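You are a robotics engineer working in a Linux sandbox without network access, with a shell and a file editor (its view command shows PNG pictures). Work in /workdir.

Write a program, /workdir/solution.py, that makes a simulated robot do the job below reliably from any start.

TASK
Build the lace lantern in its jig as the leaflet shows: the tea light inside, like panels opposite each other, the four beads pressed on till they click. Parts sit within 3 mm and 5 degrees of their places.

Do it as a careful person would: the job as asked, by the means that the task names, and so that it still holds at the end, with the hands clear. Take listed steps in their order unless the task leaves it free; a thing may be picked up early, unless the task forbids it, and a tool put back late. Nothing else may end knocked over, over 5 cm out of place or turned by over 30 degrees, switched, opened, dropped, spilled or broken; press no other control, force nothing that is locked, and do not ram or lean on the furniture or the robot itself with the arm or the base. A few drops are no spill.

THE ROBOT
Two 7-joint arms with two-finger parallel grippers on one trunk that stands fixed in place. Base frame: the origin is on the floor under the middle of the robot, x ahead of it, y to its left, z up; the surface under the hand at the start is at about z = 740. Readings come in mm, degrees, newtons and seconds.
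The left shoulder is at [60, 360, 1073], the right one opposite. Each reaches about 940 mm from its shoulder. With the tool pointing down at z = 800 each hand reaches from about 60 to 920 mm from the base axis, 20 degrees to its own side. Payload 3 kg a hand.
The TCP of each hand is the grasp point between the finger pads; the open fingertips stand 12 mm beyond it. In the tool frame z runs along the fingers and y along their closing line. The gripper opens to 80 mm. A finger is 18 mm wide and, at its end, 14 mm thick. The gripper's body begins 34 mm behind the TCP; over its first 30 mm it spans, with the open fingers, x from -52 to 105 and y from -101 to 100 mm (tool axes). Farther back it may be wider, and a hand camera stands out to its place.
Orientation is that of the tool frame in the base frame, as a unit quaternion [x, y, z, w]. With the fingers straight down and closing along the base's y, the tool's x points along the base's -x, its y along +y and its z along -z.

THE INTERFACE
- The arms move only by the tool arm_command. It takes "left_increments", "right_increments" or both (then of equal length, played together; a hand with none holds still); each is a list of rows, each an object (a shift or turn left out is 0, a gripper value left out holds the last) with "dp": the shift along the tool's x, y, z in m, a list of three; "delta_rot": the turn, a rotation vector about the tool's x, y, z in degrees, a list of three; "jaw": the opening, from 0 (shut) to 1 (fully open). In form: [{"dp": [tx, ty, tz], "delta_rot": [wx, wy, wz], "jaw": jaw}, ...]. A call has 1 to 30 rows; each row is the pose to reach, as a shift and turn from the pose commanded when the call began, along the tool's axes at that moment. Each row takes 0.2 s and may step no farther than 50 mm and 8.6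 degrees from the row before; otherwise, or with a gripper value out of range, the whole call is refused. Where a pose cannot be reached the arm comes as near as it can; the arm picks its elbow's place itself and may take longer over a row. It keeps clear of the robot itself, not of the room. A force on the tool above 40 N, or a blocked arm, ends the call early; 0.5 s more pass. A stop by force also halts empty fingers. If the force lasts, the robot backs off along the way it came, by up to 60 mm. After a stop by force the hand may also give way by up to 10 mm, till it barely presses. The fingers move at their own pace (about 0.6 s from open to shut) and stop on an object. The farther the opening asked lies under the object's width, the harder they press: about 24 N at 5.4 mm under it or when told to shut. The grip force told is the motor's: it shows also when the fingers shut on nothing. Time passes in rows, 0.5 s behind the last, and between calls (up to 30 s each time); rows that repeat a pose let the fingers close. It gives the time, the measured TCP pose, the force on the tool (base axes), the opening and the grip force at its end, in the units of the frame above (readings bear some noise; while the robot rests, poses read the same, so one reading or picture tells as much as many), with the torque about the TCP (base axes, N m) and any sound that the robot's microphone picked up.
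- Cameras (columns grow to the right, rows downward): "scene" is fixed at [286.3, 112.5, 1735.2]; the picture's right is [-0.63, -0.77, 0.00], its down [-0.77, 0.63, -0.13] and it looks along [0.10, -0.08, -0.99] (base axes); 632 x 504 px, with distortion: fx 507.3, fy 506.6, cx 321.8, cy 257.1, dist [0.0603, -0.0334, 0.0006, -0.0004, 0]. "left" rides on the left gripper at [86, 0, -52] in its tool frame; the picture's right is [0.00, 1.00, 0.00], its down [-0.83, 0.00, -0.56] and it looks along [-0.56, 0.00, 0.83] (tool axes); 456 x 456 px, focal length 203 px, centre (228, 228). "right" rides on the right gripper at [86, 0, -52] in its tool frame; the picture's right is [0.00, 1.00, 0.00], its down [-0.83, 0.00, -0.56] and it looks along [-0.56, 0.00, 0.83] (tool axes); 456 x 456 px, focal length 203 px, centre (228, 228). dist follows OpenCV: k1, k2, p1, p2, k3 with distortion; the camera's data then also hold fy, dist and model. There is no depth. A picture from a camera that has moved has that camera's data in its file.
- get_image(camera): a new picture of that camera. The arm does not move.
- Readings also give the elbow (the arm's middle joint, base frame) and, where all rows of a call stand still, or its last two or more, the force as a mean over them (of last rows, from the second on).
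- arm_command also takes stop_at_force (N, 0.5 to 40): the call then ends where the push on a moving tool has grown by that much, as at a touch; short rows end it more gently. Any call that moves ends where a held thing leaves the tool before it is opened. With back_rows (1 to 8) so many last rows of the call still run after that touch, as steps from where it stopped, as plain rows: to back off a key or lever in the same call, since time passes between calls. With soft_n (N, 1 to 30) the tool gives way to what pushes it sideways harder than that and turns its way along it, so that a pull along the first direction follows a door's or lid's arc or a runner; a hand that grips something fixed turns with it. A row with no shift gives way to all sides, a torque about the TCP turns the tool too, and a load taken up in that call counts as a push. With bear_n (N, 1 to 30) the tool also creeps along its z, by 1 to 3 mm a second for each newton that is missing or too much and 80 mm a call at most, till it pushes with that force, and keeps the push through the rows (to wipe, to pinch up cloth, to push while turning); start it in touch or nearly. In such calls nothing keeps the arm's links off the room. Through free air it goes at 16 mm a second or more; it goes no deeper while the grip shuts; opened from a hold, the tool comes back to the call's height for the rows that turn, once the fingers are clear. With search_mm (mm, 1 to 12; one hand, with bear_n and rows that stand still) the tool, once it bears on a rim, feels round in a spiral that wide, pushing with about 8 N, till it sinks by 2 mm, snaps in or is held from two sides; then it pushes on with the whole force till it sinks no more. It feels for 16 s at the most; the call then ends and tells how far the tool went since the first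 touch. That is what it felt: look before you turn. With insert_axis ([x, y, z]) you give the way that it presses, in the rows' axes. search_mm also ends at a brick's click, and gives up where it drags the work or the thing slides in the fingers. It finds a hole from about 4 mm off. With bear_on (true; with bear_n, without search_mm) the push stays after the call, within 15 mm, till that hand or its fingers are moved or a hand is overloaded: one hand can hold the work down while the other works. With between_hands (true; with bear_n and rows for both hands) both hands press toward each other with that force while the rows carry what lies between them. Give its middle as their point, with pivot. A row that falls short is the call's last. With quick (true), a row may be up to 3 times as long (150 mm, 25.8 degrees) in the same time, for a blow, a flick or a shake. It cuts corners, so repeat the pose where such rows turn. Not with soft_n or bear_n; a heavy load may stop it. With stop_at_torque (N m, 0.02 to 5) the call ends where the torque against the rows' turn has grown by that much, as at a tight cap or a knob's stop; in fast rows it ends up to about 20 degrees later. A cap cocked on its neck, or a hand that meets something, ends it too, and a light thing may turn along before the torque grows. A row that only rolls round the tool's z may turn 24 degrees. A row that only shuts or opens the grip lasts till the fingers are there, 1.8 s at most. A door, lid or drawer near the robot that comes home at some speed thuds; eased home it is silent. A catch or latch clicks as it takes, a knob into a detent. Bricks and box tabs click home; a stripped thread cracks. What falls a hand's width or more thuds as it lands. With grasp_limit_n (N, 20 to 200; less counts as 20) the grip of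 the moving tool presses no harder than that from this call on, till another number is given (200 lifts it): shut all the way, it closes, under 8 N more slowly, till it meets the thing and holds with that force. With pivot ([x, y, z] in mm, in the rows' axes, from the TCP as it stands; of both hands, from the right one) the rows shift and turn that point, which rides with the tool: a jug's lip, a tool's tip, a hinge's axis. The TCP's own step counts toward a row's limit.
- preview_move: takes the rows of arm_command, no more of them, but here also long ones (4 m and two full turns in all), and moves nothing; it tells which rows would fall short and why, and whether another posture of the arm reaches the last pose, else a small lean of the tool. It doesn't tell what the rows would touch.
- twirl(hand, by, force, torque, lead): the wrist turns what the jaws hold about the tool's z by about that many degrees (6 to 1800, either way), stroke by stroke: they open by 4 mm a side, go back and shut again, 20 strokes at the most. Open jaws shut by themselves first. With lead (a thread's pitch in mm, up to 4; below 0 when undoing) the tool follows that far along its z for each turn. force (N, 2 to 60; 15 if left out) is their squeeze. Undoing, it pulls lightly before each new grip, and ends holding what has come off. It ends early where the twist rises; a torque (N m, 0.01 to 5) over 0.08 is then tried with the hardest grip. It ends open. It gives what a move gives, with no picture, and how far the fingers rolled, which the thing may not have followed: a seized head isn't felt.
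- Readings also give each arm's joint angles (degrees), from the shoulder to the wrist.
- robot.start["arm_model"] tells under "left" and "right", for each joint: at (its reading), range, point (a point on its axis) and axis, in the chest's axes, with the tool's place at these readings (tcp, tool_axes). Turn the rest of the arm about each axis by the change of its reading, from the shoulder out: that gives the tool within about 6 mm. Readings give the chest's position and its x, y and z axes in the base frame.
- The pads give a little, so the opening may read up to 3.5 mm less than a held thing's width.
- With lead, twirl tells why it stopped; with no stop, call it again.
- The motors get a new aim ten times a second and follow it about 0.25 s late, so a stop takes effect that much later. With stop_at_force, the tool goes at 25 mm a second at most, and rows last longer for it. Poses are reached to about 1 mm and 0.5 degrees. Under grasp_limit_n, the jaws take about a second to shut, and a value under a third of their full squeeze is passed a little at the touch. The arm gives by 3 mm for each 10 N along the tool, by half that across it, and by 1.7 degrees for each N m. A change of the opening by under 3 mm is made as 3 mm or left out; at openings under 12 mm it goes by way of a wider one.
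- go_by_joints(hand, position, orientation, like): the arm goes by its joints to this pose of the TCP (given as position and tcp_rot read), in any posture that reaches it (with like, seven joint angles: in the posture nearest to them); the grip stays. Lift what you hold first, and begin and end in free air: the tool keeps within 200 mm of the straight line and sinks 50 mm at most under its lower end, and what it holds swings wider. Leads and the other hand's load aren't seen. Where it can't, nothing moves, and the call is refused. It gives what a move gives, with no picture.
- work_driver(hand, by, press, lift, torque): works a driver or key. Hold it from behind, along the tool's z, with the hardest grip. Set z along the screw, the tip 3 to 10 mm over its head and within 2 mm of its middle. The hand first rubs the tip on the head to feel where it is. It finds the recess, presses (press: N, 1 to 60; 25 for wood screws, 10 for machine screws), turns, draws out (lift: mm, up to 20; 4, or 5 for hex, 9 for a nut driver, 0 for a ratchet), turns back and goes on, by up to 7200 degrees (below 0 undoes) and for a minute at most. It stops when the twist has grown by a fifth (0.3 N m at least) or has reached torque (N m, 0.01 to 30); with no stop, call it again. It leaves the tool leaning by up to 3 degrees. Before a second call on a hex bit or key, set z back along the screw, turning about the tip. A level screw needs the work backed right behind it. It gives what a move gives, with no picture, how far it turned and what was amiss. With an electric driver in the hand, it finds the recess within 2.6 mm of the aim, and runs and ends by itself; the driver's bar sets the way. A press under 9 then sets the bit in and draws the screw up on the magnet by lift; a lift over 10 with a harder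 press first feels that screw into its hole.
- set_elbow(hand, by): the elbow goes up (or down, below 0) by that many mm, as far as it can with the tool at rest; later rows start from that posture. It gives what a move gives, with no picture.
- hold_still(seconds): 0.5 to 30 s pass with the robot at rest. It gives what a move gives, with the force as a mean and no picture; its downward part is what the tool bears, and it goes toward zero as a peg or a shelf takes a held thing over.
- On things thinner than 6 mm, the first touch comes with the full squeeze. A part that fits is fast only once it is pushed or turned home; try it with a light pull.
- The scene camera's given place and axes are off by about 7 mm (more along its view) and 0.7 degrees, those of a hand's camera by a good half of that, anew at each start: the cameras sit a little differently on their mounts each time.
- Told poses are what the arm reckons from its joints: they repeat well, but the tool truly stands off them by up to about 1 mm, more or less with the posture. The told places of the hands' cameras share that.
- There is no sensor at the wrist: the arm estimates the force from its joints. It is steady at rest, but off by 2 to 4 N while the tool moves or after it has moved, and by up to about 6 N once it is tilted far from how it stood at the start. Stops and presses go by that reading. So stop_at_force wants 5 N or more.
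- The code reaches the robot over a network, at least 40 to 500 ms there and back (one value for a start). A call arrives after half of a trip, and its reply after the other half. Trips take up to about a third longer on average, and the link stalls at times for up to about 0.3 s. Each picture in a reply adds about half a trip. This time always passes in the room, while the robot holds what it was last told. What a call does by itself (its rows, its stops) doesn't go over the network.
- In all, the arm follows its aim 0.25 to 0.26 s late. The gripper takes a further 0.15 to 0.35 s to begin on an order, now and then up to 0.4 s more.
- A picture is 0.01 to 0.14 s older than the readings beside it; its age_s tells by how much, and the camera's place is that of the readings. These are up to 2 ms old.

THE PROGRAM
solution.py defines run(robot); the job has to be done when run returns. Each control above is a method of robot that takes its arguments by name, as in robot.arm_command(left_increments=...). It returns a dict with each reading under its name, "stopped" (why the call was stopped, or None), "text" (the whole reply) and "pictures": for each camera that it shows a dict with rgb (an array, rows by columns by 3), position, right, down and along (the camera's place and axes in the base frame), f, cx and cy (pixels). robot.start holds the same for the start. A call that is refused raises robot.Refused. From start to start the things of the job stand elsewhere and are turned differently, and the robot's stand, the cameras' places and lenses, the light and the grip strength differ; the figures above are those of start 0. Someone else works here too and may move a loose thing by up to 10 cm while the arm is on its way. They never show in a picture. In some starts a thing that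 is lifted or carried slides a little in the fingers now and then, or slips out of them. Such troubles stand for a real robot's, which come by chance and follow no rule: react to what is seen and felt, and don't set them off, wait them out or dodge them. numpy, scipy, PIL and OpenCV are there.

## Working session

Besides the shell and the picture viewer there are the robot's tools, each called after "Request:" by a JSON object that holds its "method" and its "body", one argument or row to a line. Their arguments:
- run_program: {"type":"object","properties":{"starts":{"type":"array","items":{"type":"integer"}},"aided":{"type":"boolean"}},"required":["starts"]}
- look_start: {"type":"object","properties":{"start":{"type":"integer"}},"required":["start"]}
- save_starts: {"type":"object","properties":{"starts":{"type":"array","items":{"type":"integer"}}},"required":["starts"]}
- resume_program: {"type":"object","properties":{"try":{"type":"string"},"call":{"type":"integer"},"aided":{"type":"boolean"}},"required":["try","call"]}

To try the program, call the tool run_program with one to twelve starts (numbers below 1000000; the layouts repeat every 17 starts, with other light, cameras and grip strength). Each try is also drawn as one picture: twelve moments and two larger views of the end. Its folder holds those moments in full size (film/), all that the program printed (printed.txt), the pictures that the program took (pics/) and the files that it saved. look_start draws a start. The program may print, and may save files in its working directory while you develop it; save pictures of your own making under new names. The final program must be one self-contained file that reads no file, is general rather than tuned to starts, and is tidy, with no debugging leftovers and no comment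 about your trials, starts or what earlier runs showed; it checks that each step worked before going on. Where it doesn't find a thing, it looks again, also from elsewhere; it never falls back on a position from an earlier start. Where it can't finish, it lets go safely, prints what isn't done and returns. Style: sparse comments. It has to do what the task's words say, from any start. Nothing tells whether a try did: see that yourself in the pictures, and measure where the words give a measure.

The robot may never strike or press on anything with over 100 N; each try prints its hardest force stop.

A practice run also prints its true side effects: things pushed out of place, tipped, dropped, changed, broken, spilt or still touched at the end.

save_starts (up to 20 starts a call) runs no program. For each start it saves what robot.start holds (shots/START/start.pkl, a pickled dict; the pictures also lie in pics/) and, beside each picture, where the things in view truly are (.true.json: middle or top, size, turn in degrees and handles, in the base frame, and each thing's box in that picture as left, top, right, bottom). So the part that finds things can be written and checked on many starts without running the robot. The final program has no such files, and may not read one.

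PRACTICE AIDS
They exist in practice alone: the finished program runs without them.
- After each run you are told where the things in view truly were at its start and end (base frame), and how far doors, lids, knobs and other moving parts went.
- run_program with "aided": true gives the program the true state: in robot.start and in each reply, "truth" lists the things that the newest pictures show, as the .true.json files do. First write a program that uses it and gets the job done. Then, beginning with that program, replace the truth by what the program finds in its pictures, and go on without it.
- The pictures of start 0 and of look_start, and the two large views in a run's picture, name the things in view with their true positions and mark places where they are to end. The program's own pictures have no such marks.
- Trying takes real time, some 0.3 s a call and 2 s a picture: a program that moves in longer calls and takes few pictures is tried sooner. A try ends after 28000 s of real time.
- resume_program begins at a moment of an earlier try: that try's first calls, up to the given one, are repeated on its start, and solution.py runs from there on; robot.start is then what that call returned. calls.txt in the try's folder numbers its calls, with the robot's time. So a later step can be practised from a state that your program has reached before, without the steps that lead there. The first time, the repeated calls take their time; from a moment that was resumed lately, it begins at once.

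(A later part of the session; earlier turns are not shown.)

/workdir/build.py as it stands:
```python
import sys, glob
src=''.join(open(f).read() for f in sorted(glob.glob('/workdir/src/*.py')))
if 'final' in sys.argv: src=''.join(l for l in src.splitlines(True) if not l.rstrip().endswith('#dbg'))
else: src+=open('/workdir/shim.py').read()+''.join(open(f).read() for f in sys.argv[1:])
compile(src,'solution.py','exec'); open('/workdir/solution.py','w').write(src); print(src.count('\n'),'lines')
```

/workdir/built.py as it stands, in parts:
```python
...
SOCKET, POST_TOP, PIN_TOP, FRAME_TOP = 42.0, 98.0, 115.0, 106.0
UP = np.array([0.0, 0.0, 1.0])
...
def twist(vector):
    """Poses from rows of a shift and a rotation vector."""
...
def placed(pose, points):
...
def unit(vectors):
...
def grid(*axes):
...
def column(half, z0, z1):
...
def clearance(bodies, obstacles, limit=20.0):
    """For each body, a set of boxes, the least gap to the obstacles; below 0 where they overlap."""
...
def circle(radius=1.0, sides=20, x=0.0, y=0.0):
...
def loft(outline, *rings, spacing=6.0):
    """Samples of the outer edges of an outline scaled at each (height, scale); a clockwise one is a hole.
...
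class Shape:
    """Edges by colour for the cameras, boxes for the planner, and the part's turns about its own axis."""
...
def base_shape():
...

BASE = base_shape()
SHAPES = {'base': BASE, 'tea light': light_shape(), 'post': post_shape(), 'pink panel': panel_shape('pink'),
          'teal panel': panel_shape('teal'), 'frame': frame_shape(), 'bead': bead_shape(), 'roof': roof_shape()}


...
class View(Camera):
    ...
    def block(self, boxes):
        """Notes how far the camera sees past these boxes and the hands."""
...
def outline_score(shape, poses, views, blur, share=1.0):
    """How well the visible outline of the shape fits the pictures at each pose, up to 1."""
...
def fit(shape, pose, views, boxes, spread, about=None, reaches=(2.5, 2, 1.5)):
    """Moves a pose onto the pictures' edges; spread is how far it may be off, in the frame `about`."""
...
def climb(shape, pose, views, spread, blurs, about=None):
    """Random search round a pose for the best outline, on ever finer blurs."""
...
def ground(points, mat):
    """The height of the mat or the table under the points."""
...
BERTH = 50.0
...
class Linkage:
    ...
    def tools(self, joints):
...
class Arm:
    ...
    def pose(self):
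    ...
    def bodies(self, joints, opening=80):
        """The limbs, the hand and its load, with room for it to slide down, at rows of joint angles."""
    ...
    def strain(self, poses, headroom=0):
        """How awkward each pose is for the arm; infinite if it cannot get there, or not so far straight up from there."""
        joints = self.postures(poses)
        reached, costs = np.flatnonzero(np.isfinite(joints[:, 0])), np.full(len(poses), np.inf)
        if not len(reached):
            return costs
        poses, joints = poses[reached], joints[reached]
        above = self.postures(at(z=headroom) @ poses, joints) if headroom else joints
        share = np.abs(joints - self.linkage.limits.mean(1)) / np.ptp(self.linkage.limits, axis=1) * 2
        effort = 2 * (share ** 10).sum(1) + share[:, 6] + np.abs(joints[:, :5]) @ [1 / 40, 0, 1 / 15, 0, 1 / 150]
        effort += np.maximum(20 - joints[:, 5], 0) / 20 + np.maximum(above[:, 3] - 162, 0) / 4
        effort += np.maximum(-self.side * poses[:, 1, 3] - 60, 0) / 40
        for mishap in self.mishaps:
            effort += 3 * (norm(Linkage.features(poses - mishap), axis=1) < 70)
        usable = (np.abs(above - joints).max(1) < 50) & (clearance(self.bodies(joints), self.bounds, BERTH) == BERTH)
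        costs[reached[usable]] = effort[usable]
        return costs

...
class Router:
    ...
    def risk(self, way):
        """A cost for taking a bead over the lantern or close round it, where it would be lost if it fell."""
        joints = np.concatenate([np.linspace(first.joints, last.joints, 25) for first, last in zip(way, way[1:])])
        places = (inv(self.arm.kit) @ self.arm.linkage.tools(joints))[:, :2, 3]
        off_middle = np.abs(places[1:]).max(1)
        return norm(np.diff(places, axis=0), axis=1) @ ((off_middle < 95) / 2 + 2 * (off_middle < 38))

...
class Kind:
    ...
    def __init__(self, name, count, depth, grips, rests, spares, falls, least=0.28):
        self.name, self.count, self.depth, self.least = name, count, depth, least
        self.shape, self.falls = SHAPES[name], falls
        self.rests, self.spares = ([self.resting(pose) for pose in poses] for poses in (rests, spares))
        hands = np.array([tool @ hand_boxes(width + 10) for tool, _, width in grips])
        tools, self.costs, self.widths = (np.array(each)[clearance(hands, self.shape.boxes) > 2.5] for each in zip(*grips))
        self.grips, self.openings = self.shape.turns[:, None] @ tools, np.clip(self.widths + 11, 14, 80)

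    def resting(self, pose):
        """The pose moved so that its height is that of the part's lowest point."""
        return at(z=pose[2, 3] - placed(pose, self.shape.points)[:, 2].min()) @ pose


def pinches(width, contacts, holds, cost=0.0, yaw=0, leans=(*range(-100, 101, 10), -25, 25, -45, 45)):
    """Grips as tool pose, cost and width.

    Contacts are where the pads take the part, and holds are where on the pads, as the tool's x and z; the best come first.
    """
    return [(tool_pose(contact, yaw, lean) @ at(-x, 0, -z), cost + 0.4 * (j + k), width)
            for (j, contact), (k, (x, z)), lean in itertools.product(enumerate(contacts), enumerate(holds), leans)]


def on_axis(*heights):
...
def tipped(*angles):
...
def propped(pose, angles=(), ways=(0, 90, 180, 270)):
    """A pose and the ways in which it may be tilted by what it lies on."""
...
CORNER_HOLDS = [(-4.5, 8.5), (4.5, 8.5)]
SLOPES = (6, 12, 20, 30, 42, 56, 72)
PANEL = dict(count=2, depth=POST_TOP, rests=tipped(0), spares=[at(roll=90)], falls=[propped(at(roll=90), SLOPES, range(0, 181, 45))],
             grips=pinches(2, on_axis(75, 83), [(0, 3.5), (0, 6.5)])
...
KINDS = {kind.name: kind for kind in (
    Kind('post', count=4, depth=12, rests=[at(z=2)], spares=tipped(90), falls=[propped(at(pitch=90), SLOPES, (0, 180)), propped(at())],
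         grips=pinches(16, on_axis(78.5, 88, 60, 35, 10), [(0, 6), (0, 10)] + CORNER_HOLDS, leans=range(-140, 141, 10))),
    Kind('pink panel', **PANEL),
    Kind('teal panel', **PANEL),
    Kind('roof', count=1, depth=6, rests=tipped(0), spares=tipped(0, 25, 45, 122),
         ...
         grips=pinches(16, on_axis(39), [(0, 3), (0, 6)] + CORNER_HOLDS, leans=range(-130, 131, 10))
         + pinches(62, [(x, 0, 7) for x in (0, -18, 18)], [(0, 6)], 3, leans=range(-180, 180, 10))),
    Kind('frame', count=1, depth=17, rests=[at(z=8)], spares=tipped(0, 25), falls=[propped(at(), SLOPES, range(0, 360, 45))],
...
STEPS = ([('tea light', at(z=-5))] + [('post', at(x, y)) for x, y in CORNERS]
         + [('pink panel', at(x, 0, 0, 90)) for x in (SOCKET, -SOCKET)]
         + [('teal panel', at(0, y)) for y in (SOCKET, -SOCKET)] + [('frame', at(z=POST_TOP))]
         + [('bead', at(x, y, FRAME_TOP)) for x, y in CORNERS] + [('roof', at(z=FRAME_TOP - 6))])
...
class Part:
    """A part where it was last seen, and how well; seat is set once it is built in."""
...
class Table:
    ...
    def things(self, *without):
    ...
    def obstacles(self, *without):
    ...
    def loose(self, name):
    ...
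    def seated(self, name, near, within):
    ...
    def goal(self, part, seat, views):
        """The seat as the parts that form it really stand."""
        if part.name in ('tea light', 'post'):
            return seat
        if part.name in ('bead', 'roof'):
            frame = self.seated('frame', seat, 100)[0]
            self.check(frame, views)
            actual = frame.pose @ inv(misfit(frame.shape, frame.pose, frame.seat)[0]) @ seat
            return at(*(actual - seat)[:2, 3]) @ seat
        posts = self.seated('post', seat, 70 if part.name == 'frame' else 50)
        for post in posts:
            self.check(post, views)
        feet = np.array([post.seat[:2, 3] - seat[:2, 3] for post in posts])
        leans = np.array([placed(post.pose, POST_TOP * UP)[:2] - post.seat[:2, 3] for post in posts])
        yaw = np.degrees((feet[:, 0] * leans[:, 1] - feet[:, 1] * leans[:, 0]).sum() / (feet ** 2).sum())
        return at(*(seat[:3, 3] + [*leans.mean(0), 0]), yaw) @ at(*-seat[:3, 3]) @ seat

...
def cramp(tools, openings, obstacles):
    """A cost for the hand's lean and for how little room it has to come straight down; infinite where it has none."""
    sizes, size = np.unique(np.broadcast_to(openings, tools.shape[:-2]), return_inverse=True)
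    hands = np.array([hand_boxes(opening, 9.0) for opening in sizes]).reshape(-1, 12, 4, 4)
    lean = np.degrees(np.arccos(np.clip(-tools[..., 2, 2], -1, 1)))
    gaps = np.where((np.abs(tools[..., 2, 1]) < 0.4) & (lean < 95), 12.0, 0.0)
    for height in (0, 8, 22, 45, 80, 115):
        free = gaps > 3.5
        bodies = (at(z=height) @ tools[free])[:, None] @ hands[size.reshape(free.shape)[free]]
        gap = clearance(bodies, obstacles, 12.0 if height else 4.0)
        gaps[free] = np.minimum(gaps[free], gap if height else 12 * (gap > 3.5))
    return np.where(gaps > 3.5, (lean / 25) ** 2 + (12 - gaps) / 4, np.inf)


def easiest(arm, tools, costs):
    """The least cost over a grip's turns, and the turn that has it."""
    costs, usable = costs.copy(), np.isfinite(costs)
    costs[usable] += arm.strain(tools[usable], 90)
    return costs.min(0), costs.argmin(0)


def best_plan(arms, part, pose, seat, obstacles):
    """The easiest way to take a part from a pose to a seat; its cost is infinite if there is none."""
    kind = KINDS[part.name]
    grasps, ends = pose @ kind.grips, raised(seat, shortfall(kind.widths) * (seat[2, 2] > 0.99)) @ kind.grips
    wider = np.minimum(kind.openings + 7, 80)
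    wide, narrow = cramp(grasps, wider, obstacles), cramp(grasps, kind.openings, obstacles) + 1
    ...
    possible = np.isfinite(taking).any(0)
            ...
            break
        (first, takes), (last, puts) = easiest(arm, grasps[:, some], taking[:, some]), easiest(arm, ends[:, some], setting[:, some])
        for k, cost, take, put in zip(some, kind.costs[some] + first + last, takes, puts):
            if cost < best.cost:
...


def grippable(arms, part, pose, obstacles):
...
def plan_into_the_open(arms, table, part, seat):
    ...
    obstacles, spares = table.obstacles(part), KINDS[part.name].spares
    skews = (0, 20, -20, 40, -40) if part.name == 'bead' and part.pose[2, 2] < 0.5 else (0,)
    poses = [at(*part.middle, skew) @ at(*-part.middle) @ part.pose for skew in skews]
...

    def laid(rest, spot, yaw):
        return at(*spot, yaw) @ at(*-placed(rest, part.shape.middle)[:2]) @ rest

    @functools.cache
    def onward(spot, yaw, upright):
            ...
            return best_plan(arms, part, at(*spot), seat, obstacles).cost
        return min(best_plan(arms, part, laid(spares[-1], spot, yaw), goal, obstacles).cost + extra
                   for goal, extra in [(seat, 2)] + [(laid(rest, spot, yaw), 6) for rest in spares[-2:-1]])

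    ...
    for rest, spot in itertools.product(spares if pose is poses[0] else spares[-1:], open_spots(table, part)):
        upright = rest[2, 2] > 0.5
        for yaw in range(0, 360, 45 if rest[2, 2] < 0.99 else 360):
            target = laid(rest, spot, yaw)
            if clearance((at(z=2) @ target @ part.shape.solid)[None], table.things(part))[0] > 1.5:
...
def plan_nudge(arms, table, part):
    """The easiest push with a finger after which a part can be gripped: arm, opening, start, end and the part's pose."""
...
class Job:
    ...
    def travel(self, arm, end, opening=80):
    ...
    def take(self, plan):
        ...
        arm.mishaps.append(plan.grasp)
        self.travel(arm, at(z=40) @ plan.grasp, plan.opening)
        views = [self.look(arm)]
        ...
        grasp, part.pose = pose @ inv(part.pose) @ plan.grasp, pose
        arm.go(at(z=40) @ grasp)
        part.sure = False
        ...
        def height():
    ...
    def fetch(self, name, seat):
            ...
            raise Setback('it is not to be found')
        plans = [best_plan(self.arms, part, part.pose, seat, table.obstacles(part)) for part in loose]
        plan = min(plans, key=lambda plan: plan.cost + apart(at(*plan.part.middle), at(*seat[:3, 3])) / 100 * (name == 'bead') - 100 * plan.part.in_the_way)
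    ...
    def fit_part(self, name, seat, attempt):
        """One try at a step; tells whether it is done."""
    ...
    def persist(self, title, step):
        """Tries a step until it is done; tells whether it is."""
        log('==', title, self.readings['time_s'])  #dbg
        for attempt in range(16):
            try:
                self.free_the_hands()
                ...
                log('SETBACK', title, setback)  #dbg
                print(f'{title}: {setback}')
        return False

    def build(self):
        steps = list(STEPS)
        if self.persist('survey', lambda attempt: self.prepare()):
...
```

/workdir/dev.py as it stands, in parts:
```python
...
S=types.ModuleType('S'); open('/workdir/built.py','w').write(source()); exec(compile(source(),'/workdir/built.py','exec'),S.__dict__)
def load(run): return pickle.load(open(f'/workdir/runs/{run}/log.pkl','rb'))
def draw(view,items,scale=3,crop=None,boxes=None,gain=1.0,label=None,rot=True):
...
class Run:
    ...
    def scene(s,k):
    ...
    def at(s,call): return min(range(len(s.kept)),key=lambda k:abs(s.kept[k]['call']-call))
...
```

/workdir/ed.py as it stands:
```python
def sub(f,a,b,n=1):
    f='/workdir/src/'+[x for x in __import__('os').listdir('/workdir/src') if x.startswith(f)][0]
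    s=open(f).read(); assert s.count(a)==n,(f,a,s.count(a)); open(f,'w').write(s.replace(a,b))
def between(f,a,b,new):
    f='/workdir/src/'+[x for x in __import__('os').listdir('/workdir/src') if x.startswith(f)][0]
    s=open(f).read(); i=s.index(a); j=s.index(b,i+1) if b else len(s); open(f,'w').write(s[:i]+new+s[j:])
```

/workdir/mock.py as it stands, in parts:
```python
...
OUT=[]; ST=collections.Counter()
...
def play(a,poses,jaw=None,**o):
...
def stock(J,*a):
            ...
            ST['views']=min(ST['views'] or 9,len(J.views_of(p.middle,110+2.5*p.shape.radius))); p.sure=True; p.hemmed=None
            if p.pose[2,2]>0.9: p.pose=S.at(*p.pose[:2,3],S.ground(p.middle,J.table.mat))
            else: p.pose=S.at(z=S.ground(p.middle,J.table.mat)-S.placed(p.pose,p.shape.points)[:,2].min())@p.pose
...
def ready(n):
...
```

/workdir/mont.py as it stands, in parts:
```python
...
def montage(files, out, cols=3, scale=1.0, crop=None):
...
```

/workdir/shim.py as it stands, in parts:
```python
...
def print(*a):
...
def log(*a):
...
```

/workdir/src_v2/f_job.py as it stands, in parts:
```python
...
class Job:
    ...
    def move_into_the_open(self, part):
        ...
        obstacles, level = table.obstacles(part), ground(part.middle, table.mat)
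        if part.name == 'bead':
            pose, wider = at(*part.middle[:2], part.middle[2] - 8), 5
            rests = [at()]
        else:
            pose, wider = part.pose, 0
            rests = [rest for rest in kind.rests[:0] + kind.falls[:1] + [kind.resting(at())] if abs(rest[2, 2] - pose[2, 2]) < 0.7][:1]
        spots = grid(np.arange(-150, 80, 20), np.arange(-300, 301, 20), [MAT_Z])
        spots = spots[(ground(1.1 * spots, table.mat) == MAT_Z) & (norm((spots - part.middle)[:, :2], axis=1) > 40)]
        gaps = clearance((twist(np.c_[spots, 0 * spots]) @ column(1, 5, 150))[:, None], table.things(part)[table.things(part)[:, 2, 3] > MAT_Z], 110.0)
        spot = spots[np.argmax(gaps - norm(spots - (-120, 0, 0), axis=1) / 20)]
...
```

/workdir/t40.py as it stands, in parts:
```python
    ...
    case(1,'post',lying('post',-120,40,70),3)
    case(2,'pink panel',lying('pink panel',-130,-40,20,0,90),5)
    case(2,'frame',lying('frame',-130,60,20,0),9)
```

View /workdir/v/a.png

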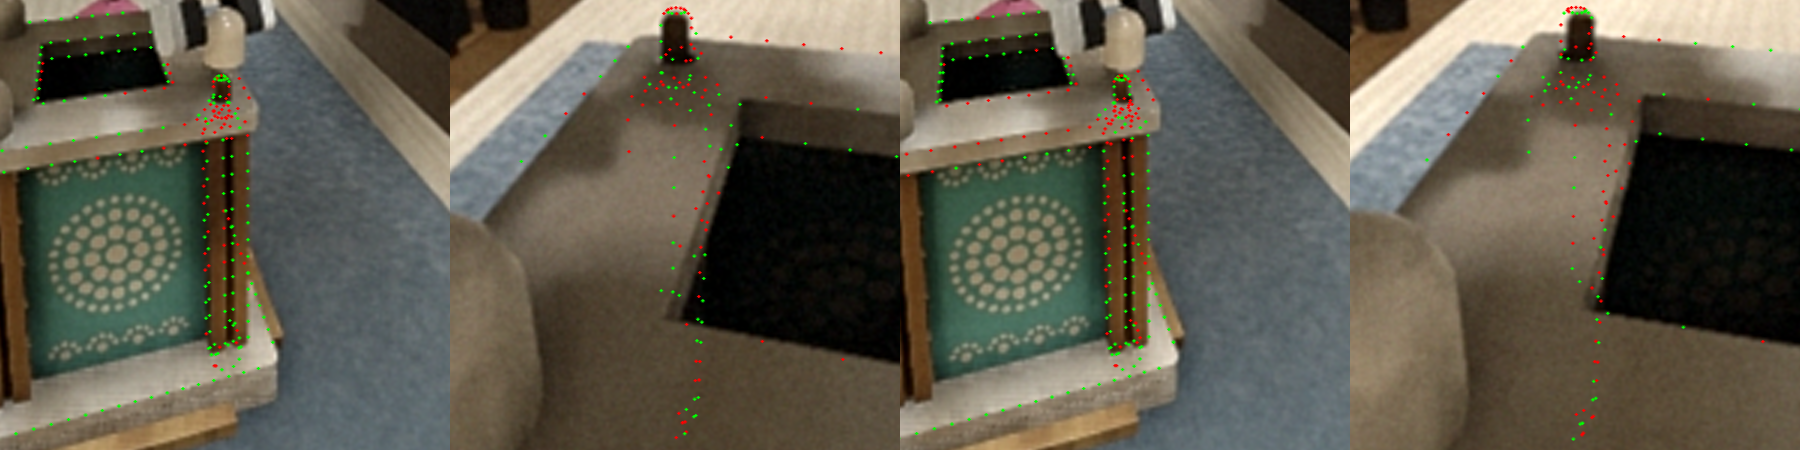

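```bash
cd /workdir && cat > e3.py <<'EOF'
from ed import *
sub('a_',"""BASE = base_shape()
""","""BASE = base_shape()
PIN = Shape({'brown': [edge for edge in loft(circle(1, 16), (0, 3), (7.5, 3), (9, 1.8), spacing=1.5) if edge[0][2] > 0]},
            [column(2, 0, 9)], [[0, 0, 4]], 24, 2)
""")
sub('e_',"""        if part.name in ('bead', 'roof'):
""","""        if part.name == 'bead':
            boxes, pin = self.things(*self.seated('post', seat, 20)), at(*seat[:3, 3])
            for view in views:
                view.block(boxes)
            pin = fit(PIN, climb(PIN, pin, views, [1, 1, 0, 0, 0, 0], (1.5, 1.0, 0.7)), views, boxes, [1, 1, 0.3] + [0.01] * 3)
            log('  pin', outline_score(PIN, pin[None], views, 1.0)[0], (pin - seat)[:3, 3])  #dbg
            return at(*(pin - seat)[:2, 3]) @ seat
        if part.name == 'roof':
""")
EOF
python3 e3.py; cat > t43.py <<'EOF'
from dev import *
from numpy.linalg import inv
ims=[]
for run in ['029_start11','028_start34','028_start49','029_start8']:
  R=Run(run); last=None
  for k,e in enumerate(R.kept):
    if e['tag']!='measure' or e['name']!='bead' or e['pose'][2,3]>127: continue
    e,J,V,p=R.scene(k); T=J.table
    seat=min(S.CORNERS,key=lambda xy:np.linalg.norm(xy-p.pose[:2,3])); st=S.at(*seat,106)
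    p.name='roof'; g0=T.goal(p,st,V); p.name='bead'
    sc=[]; S.log=lambda *a:sc.append(a[1]); g=T.goal(p,st,V); S.log=lambda *a:None
    arm=[a for a in J.arms if np.linalg.norm((a.pose-p.pose)[:3,3])<30][0]
    nxt=[(j,c) for j,c in enumerate(R.calls[e['call']:e['call']+14]) if 'snap' in c[2]['text'].partition('heard:')[2]]
    fin=None
    if nxt:
        grip=inv(arm.pose)@p.pose; J.readings.update(nxt[0][1][2]); fin=(arm.pose@grip)[:2,3]-seat
    print(run,e['call'],seat,'frame',g0[:2,3]-seat,'pin',g[:2,3]-seat,'%.2f'%sc[0],'fin',fin)
    if len(ims)<20 and (tuple(seat)!=last):
      for v in V: ims.append(draw(v,[(S.PIN,S.at(*g[:3,3]))],6,160,T.things(*T.seated('post',st,20)),1.3))
    last=tuple(seat)
montage(ims,'/workdir/v/a.png',10)
EOF
python3 t43.py
```

```text
029_start11 400 [ 42. -42.] frame [ 0.65 -1.01] pin [ 0.32 -0.13] 0.54 fin [2.73 0.07]
029_start11 458 [-42. -42.] frame [ 0.75 -0.48] pin [0.13 0.03] 0.51 fin [ 1.98 -1.64]
029_start11 493 [42. 42.] frame [ 0.65 -0.54] pin [0.25 0.52] 0.41 fin [ 2.12 -1.55]
029_start11 526 [-42.  42.] frame [2.06 0.69] pin [ 0.36 -0.75] 0.53 fin None
029_start11 536 [-42.  42.] frame [0.8  1.94] pin [1.16 0.39] 0.51 fin None
029_start11 546 [-42.  42.] frame [0.9  0.96] pin [ 0.52 -0.59] 0.51 fin None
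029_start11 555 [-42.  42.] frame [1.03 2.18] pin [0.74 0.55] 0.54 fin None
029_start11 565 [-42.  42.] frame [0.86 1.75] pin [ 1.3  -0.76] 0.52 fin None
029_start11 576 [-42.  42.] frame [0.69 1.63] pin [0.83 0.72] 0.51 fin None
029_start11 704 [-42.  42.] frame [-0.64 -0.17] pin [0.01 0.74] 0.43 fin [ 1.11 -0.88]
028_start34 407 [ 42. -42.] frame [-0.1   0.46] pin [ 0.06 -0.47] 0.61 fin [ 1.23 -0.67]
028_start34 439 [-42. -42.] frame [0.04 0.73] pin [-0.1  3.1] 0.54 fin [ 1.07 -1.33]
028_start34 471 [42. 42.] frame [ 0.85 -0.35] pin [-1.74  1.11] 0.26 fin [ 2.01 -1.47]
028_start34 501 [-42.  42.] frame [0.51 0.43] pin [-0.24 -0.78] 0.24 fin [1.61 2.51]
028_start49 512 [ 42. -42.] frame [0.9  0.49] pin [-0.41 -0.68] 0.54 fin None
028_start49 522 [ 42. -42.] frame [ 0.2  -0.49] pin [-0.55 -1.25] 0.51 fin None
028_start49 532 [ 42. -42.] frame [-0.3  -0.55] pin [-0.73 -1.75] 0.48 fin None
028_start49 544 [ 42. -42.] frame [-0.01 -0.22] pin [-0.58 -1.23] 0.46 fin None
028_start49 557 [ 42. -42.] frame [ 0.57 -0.38] pin [-0.22 -0.71] 0.50 fin None
028_start49 570 [ 42. -42.] frame [ 0.29 -0.44] pin [-0.44 -0.3 ] 0.47 fin None
028_start49 618 [ 42. -42.] frame [-0.26 -0.34] pin [-0.1  -0.77] 0.41 fin [1.15 1.28]
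028_start49 675 [-42. -42.] frame [-1.46 -0.84] pin [-0.3  -1.67] 0.56 fin [0.33 1.  ]
028_start49 741 [42. 42.] frame [-0.51 -0.98] pin [0.3  0.27] 0.34 fin [ 1.36 -1.71]
028_start49 791 [-42.  42.] frame [-0.91  0.45] pin [-0.36 -1.  ] 0.44 fin [0.24 1.4 ]
029_start8 780 [ 42. -42.] frame [ 0.28 -0.58] pin [-0.  -0.9] 0.33 fin [1.2  1.28]
029_start8 830 [-42. -42.] frame [ 0.04 -0.85] pin [ 0.23 -1.33] 0.54 fin [0.89 0.95]
029_start8 863 [42. 42.] frame [-0.3  -0.29] pin [-0.87  0.57] 0.04 fin [0.62 1.65]
029_start8 1063 [-42.  42.] frame [-0.65 -0.12] pin [0.24 0.61] 0.41 fin [ 0.26 -0.52]
```

View /workdir/v/a.png

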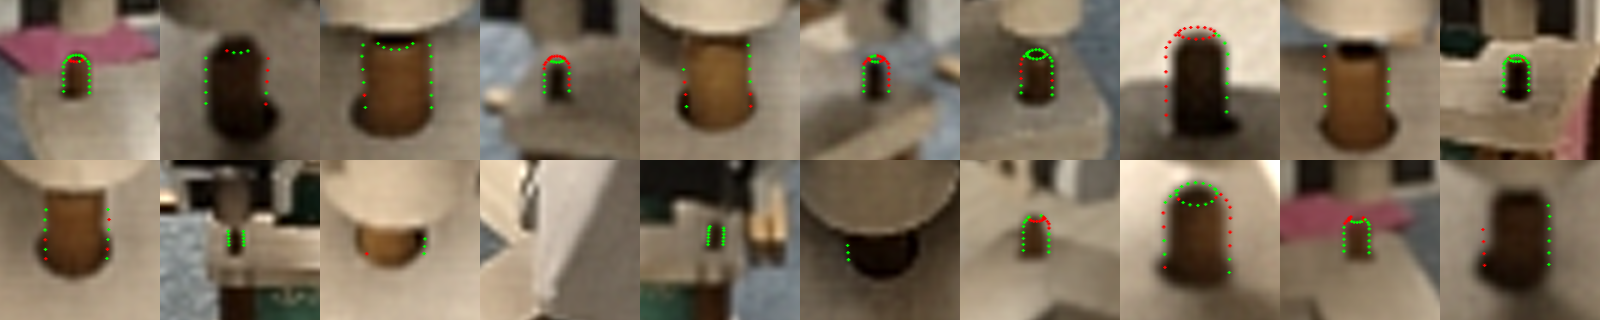

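```bash
cd /workdir && cat > e3.py <<'EOF'
from ed import *
sub('a_',"loft(circle(1, 16), (0, 3), (7.5, 3), (9, 1.8), spacing=1.5)","loft(circle(1, 16), (0, 2.85), (7, 2.85), (8.7, 1.7), spacing=1.5)")
sub('e_',"""            for view in views:
                view.block(boxes)
            pin = fit(PIN, climb(PIN, pin, views, [1, 1, 0, 0, 0, 0], (1.5, 1.0, 0.7)), views, boxes, [1, 1, 0.3] + [0.01] * 3)
""","""            pin = fit(PIN, pin, views, boxes, [0.6, 0.6, 0.3] + [0.01] * 3, reaches=(4, 3, 2))
""")
EOF
python3 e3.py; python3 t43.py | awk '{$3="";$4="";print}' | cut -c1-90
```

```text
029_start11 400   -42.] frame [ 0.65 -1.01] pin [ 0.19 -0.11] 0.58 fin [2.73 0.07]
029_start11 458   frame [ 0.75 -0.48] pin [ 0.07 -0.25] 0.52 fin [ 1.98 -1.64]
029_start11 493   frame [ 0.65 -0.54] pin [0.08 0.03] 0.24 fin [ 2.12 -1.55]
029_start11 526   frame [2.06 0.69] pin [0.3 0.06] 0.58 fin None
029_start11 536   frame [0.8 1.94] pin [1.15 0.26] 0.52 fin None
029_start11 546   frame [0.9 0.96] pin [ 0.53 -0.03] 0.52 fin None
029_start11 555   frame [1.03 2.18] pin [0.81 0.26] 0.57 fin None
029_start11 565   frame [0.86 1.75] pin [1.22 0.14] 0.51 fin None
029_start11 576   frame [0.69 1.63] pin [0.94 0.31] 0.54 fin None
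029_start11 704   frame [-0.64 -0.17] pin [ 0.03 -0.25] 0.11 fin [ 1.11 -0.88]
028_start34 407   -42.] frame [-0.1 0.46] pin [0.05 0.31] 0.37 fin [ 1.23 -0.67]
028_start34 439   frame [0.04 0.73] pin [-0.03 0. ] 0.22 fin [ 1.07 -1.33]
028_start34 471   frame [ 0.85 -0.35] pin [-0.06 -0.06] 0.00 fin [ 2.01 -1.47]
028_start34 501   frame [0.51 0.43] pin [-0.17 0.03] 0.20 fin [1.61 2.51]
028_start49 512   -42.] frame [0.9 0.49] pin [-0.25 -0.06] 0.57 fin None
028_start49 522   -42.] frame [ 0.2 -0.49] pin [-0.24 -0.36] 0.54 fin None
028_start49 532   -42.] frame [-0.3 -0.55] pin [-0.45 -0.62] 0.52 fin None
028_start49 544   -42.] frame [-0.01 -0.22] pin [-0.37 -0.4 ] 0.50 fin None
028_start49 557   -42.] frame [ 0.57 -0.38] pin [-0.08 -0.01] 0.53 fin None
028_start49 570   -42.] frame [ 0.29 -0.44] pin [-0.24 0.07] 0.52 fin None
028_start49 618   -42.] frame [-0.26 -0.34] pin [-0.1 -0.01] 0.45 fin [1.15 1.28]
028_start49 675   frame [-1.46 -0.84] pin [-0.07 0.07] 0.33 fin [0.33 1. ]
028_start49 741   frame [-0.51 -0.98] pin [ 0.28 -0.17] 0.15 fin [ 1.36 -1.71]
028_start49 791   frame [-0.91 0.45] pin [-0.14 -0.15] 0.36 fin [0.24 1.4 ]
029_start8 780   -42.] frame [ 0.28 -0.58] pin [-0.24 0.21] 0.30 fin [1.2 1.28]
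029_start8 830   frame [ 0.04 -0.85] pin [ 0.17 -0.43] 0.24 fin [0.89 0.95]
029_start8 863   frame [-0.3 -0.29] pin [0.02 0. ] 0.00 fin [0.62 1.65]
029_start8 1063   frame [-0.65 -0.12] pin [0.12 0.01] 0.34 fin [ 0.26 -0.52]
```

```bash
cd /workdir && cat > t44.py <<'EOF'
from t40 import *
def scene(n,upto=13):
    J=ready(n); T=J.table
    for nm,seat in S.STEPS[:upto]:
        p=T.loose(nm)[0]; p.pose=p.seat=seat
    return J,T,T.loose('bead')[0],S.STEPS[13][1]
def classify(J,T,p,seat):
    if S.grippable(J.arms,p,p.pose,T.obstacles(p)): return 'g'
    return 'n' if S.plan_nudge(J.arms,T,p) else '#'
if __name__=='__main__':
  n=int(sys.argv[1]); J,T,p,seat=scene(n); cs=[-120,-100,-88,-77,-69,-50,-25,0,25,50,69,77,88,100,120]; t=time.time()
  for x in cs[::-1]:
    row=''
    for y in cs[::-1]:
        z=S.ground(np.array([x,y,0.]),T.mat); p.pose=S.at(x,y,z) if sys.argv[2]=='s' else S.at(x,y,z+8,37*x+11*y)@S.at(pitch=90)@S.at(z=-9.8)
        row+=' ' if S.clearance((S.at(z=.5)@p.pose@p.shape.boxes)[None],T.things(p))[0]<0 else classify(J,T,p,seat)
    print('%5d'%x,' '.join(row),flush=True)
  print(time.time()-t)
EOF
(timeout 500 python3 t44.py 1 s > o1.txt &  timeout 500 python3 t44.py 5 s > o2.txt; wait); paste o1.txt o2.txt
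```

```text
  120 g g g n n # # # # # n n g g g	  120 g g g n n # # # # # n n g g g
  100 g g g g g # # # # # g g g g g	  100 g g g g g # # # # # g g g g g
   88 g g g g g # # # # # g g g g g	   88 g g g n n # # # # # g g g g g
   77   g g g n # # # # # # g g g g	   77   g g n n # # # # # g g g g g
   69   g g g # #       # # g g g g	   69   g g g # #       # g g g g g
   50   g g # #           # # g g g	   50   g g # #           # # g g g
   25   g g #               # g g g	   25   g g #               # g g g
    0   g g #               # g g g	    0   g g #               # g g g
  -25 n g g #               # g g g	  -25 n g g #               # g g g
  -50 g g g # #           # # g g g	  -50 g g g # #           # # g g g
  -69 g g g n # #       # # n g g g	  -69 g g g n # #       # # n g g g
  -77 g g g g n # # # # # n g g g g	  -77 g g g g n # # # # # n n g g g
  -88 g g g g g g g g g g g g g g g	  -88 g g g g g g g g g g g g g g g
 -100 g g g g g g g g g g g g g g g	 -100 g g g g g g g g g g g g g g g
 -120 g g g g g g g g g g g g g g g	 -120 g g g g g g g g g g g g g g g
35.702773094177246	41.115301847457886
```

```bash
cd /workdir && cat > e3.py <<'EOF'
from ed import *
sub('e_',"""        self.rests, self.spares = ([self.resting(pose) for pose in poses] for poses in (rests, spares))
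""","""        self.rests = [self.resting(pose) for pose in rests]
        self.spares = [self.resting(pose @ at(*-self.shape.middle), 0) for pose in spares]
""")
sub('e_',"self.rests = [self.resting(pose) for pose in rests]","self.rests = [self.resting(pose, pose[2, 3]) for pose in rests]")
between('e_',"    def resting(self, pose):","\n\ndef pinches",'''    def resting(self, pose, height):
        """The pose moved so that the part's lowest point is at this height."""
        return at(z=height - placed(pose, self.shape.points)[:, 2].min()) @ pose
''')
between('e_',"PANEL = dict(","KINDS = ","""PANEL = dict(count=2, depth=POST_TOP, rests=tipped(0), falls=[propped(at(roll=90), SLOPES, range(0, 181, 45))],
             spares=[at(y=25, roll=20) @ at(pitch=90), at(y=32, roll=20), at(roll=90)],
             grips=pinches(2, on_axis(75, 83), [(0, 3.5), (0, 6.5)])
             + pinches(2, grid([-23, 23], [0], [82, 48, 14]), [(0, 6.5)], 2, leans=range(-180, 180, 15))
             + pinches(75, on_axis(86, 60, 35, 10), [(0, 6), (0, 11.8), (-9, 13.4), (9, 13.4)], 3, 90, range(-140, 141, 10)))
""")
sub('e_',"""    def laid(rest, spot, yaw):
        return at(*spot, yaw) @ at(*-placed(rest, part.shape.middle)[:2]) @ rest

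""","")
sub('e_',"""        return min(best_plan(arms, part, laid(spares[-1], spot, yaw), goal, obstacles).cost + extra
                   for goal, extra in [(seat, 2)] + [(laid(rest, spot, yaw), 6) for rest in spares[-2:-1]])""",
"""        return min(best_plan(arms, part, at(*spot, yaw) @ spares[-1], goal, obstacles).cost + extra
                   for goal, extra in [(seat, 2)] + [(at(*spot, yaw) @ rest, 6) for rest in spares[-2:-1] if stands])""")
sub('e_',"""    skews = (0, 20""","""    stands = spares[0][2, 2] > 0.99
    skews = (0, 20""")
sub('e_',"upright = rest[2, 2] > 0.5\n","upright = stands and rest[2, 2] > 0.5\n")
sub('e_',"target = laid(rest, spot, yaw)","target = at(*spot, yaw) @ rest")
sub('e_',"(np.abs(tools[..., 2, 1]) < 0.4)","(np.abs(tools[..., 2, 1]) < 0.5)")
sub('e_',"""def easiest(""",'''def hovering(grasp):
    """From where the hand comes down to a grasp, in the plane of its pads."""
    return at(*40 * unit(UP - grasp[2, 1] * grasp[:3, 1])) @ grasp


def easiest(''')
sub('f_',"self.travel(arm, at(z=40) @ plan.grasp, plan.opening)","self.travel(arm, hovering(plan.grasp), plan.opening)")
sub('f_',"arm.go(at(z=40) @ grasp)","arm.go(hovering(grasp))")
sub('f_',"""        plans = [best_plan(self.arms""","""        for part in loose:
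            if 'panel' in name and part.pose[2, 2] < 0.99:
                ends = part.pose, part.pose @ at(z=96, pitch=180)
                part.pose = min(ends, key=lambda pose: (best_plan(self.arms, part, pose, seat, table.obstacles(part)).cost, -pose[2, 2]))
        plans = [best_plan(self.arms""")
sub('d_',"""((off_middle < 95) / 2 + 2 * (off_middle < 38))""","""(((off_middle < 90) | behind) / 2 + 2 * (off_middle < 38))""")
sub('d_',"""        off_middle = np.abs(places[1:]).max(1)
""","""        off_middle, behind = np.abs(places[1:]).max(1), (places[1:, 0] > 0) & (np.abs(places[1:, 1]) < 60)
""")
EOF
python3 e3.py; cat > t41.py <<'EOF'
from t40 import *
def replay(run,call,upto):
    R=Run(run); e,J0,V,_=R.scene(max(k for k,e in enumerate(R.kept) if e['call']<=call))
    J=ready(int(run.split('start')[1])%17); J.table=J0.table
    for p in J.table.parts: p.sure=True
    return J
def go(J,upto,name=None,pose=None):
    if name: J.table.parts.append(S.Part(name,pose)); J.table.parts[-1].sure=True
    nm,seat=S.STEPS[upto]; tm=[]
    def step(a):
        t0=time.time(); r=J.fit_part(nm,seat,a); tm.append(round(time.time()-t0)); return r
    print('OK' if J.persist(nm,step) else 'FAIL',tm,*[o[:120] for o in list(dict.fromkeys(OUT))[:7]],flush=True)
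if __name__=='__main__':
    go(replay('029_start3',385,6),6,'pink panel',S.twist([44,-99,20,82,48,-46]))
    go(replay('029_start5',270,6),6,'pink panel',S.twist([63,-70,18,-58,-85,-84]))
    go(replay('029_start2',391,6),8,'teal panel',S.twist([26,-14,10,30,-33,-87]))
EOF
timeout 500 python3 t41.py
```

```text
FAIL [] [SETBACK pink panel the hand cannot get at it]
FAIL [] [SETBACK pink panel the hand cannot get at it]
OK [1] tealL13(10/50) [NO WAY left [ 31. 32. 0. 104. 7. 53. 25.] [ -0. -58.05 217.72] [ 47. 54. -1. 52. -34. 110. -45.] 4 0 47.0 15] [NO WAY left [ 31. 32. 0. 104. 7. 53. 25.] [ -0. -58.05 217.72] [ 47. 54. -1. 52. -34. 110. -45.] 4 0 47.0 7] [NO WAY left [ 31. 32. 0. 104. 7. 53. 25.] [ -0. -58.05 217.72] [ 47. 54. -1. 52. -34. 110. -45.] 4 0 47.0 12] [NO WAY left [ 31. 32. 0. 104. 7. 53. 25.] [ -0. -58.05 217.72] [ 47. 54. -1. 52. -34. 110. -45.] 5 0 47.0 3] [SETBACK teal panel the arm finds no way there] tealR3
```

```bash
cd /workdir && cat > e3.py <<'EOF'
from ed import *
sub('e_',"pinches(2, grid([-23, 23], [0], [82, 48, 14]), [(0, 6.5)], 2, leans=range(-180, 180, 15))",
"[grip for corner in grid([-1, 1], [0], [-1, 1]) for grip in pinches(2, 48 * UP + corner * [(23, 0, 34), (32, 0, 42.5)], [(0, 7.5)], 2, 0, ROUND)]")
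sub('e_',"SLOPES = (6, 12, 20, 30, 42, 56, 72)\n","SLOPES, ROUND = (6, 12, 20, 30, 42, 56, 72), range(-180, 180, 10)\n")
sub('e_',"3, leans=range(-180, 180, 10))),","3, 0, ROUND)),")
EOF
python3 e3.py; timeout 500 python3 t41.py | cut -c1-300; python3 -c "
from dev import *
print({k:v.grips.shape for k,v in S.KINDS.items()})"
```

```text
FAIL [5, 1, 1, 1, 2, 1, 1, 1, 2, 1, 1, 1, 2, 1, 1, 1] [nudge pink panel [ 44.42 -147.13 18.68] right 0.0 [ 49.49 -217.5 21.02 -0. -155. -0. ] [ 49.49 -190.5 21.02] [ 44.42 -1 pinkL9(30/20) pinkL4(20/20) pinkR6(20/20) pinkL5(20/20) pinkL6(20/20) pinkL7(20/20)
FAIL [] [SETBACK pink panel the hand cannot get at it]
OK [0] tealL13(10/50) [NO WAY left [ 31. 32. 0. 104. 7. 53. 25.] [ -0. -58.05 217.72] [ 47. 54. -1. 52. -34. 110. -45.] 4 0 47.0 15] [NO WAY left [ 31. 32. 0. 104. 7. 53. 25.] [ -0. -58.05 217.72] [ 47. 54. -1. 52. -34. 110. -45.] 4 0 47.0 7] [NO WAY left [ 31. 32. 0. 104. 7. 53. 25.] [ -0. -58.05 2
{'post': (4, 402, 4, 4), 'pink panel': (2, 550, 4, 4), 'teal panel': (2, 550, 4, 4), 'roof': (4, 100, 4, 4), 'frame': (4, 94, 4, 4), 'tea light': (24, 280, 4, 4), 'bead': (24, 216, 4, 4)}
```

```bash
cd /workdir && cat > e3.py <<'EOF'
from ed import *
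sub('e_',"def easiest(arm, tools, costs):","def easiest(arm, tools, costs, headroom):")
sub('e_',"costs[usable] += arm.strain(tools[usable], 90)","costs[usable] += arm.strain(tools[usable], headroom)")
sub('e_',"""        (first, takes), (last, puts) = easiest(arm, grasps[:, some], taking[:, some]), easiest(arm, ends[:, some], setting[:, some])
""","""        first, takes = easiest(arm, grasps[:, some], taking[:, some], 90)
        last, puts = easiest(arm, ends[:, some], setting[:, some], max(90, kind.depth + 32))
""")
sub('d_',"""        usable = (np.abs(above - joints).max(1) < 50) & (clearance(self.bodies(joints), self.bounds, BERTH) == BERTH)
""","""        bodies = np.concatenate([self.bodies(joints), self.bodies(np.nan_to_num(above))], 1)
        usable = (np.abs(above - joints).max(1) < 50) & (clearance(bodies, self.bounds, BERTH) == BERTH)
""")
sub('f_',"""        for attempt in range(16):
""","""        troubles = collections.Counter()
        for attempt in range(24):
""")
sub('f_',"""                print(f'{title}: {setback}')
""","""                print(f'{title}: {setback}')
                troubles[str(setback)] += 1
                if troubles[str(setback)] == 5:
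                    break
""")
EOF
python3 e3.py; sed -i "s/            if p.pose\[2,2\]>0.9: p.pose/            if 'panel' in p.name and 0.3<abs(p.pose[2,1])<0.4: p.pose=S.at(*p.middle[:2],-17,np.degrees(np.arctan2(p.pose[1,1],p.pose[0,1])))@S.at(roll=90)@S.at(z=-48)\n            elif p.pose[2,2]>0.9: p.pose/" mock.py; timeout 500 python3 t41.py | cut -c1-300; timeout 300 python3 mock.py 0 5 13
cat > x_drop.py <<'EOF'

_CAP = 1700
_ODDS = {'post': 0.0, 'tea light': 0.0, 'frame': 0.0, 'roof': 0.0, 'bead': 0.0, 'pink panel': 0.5, 'teal panel': 0.5}
del STEPS[9:]
_RND, _swing, _go, _take, _DUE, _COUNT = np.random.default_rng(), Arm.swing, Arm.go, Job.take, [], collections.Counter()
def _take2(job, plan):
    _take(job, plan)
    n = plan.part.name
    _DUE[:] = ['go' if _RND.random() < 0.4 else 'swing'] * int(_RND.random() < _ODDS[n] and _COUNT[n] < 1 + (n in ('bead', 'post')))
def _drop(arm, f):
    log('INJECT', _DUE.pop(), arm.load.name, f, (arm.pose @ arm.grip)[:3, 3]); _COUNT[arm.load.name] += 1
    load, arm.load = arm.load, None
    arm.play([arm.pose] * 4, arm.opening + 12); arm.play([arm.pose], 0)
    arm.load = load; arm.play([arm.pose])
def _swing2(arm, pose, joints, more=0):
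    if arm.load and _DUE:
        f = _RND.uniform(0, 0.9); q = arm.joints + f * (joints - arm.joints)
        _swing(arm, inv(arm.kit) @ arm.linkage.tools(q[None])[0], q); _drop(arm, f)
    _swing(arm, pose, joints, more)
def _go2(arm, *stops, **pace):
    if arm.load and _DUE == ['go'] and pace.get('step') == 30:
        f = _RND.uniform(0.3, 1); _go(arm, at(*f * (stops[-1] - arm.pose)[:3, 3]) @ arm.pose, **pace); _drop(arm, f)
    _go(arm, *stops, **pace)
Arm.swing, Arm.go, Job.take = _swing2, _go2, _take2
EOF
python3 build.py x_drop.py; grep -n "dict(STEPS)" src/*.py
```

```text
OK [5, 1, 1] [nudge pink panel [ 44.42 -147.13 18.68] right 0.0 [ 49.49 -217.5 21.02 -0. -155. -0. ] [ 49.49 -190.5 21.02] [ 44.42 -1 pinkL9(30/20) pinkL13(40/50)
FAIL [] [SETBACK pink panel the hand cannot get at it]
OK [3] tealR13(10/50)
0 15 s {'via': 3, 'swings': 76, 'legs': 97, 'zmax': 306} watch 14 loss 0.0 j5 82.0 
    tea R3 postL2 postL2 postL2 postL2 pinkR2 pinkR2 tealR3 tealR3 framL2 beadL3 beadL4 beadL5(20/20) beadR5(20/20) roofR2
5 17 s {'via': 3, 'swings': 84, 'legs': 109, 'zmax': 306, 'views': 4} watch 14 loss 0.0 j5 103.0 
    tea R3 postL2 postL3 postL2 postL3 pinkR2 pinkR2 tealR3 beadR11(10/10) tealR4(0/0) framL3 beadR2 beadL4 beadL3 beadR5(20/20) roofR2
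13 13 s {'via': 6, 'swings': 96, 'legs': 116, 'zmax': 321, 'views': 4} watch 15 loss 0.1 j5 111.0 
    tea L2 beadR2 beadR4(0/0) postL2 postL2 postL2 postL2 pinkR2 pinkR2 tealR2 tealR2 framL1 beadR2 beadL2 beadR2 beadR4 roofR2
1934 lines
src/f_job.py:310:            seat = dict(STEPS)[name]
```

```bash
cd /workdir && python3 - <<'EOF'
s=open('x_drop.py').read().replace("del STEPS[9:]\n","")
open('x_drop.py','w').write(s)
open('x_short.py','w').write('''
_fit = Job.fit_part
Job.fit_part = lambda job, name, *a: name in ('frame', 'bead', 'roof', 'tea light') or _fit(job, name, *a)
Job.make_room = lambda job: False
''')
EOF
python3 build.py x_drop.py x_short.py
```

```text
1937 lines
```

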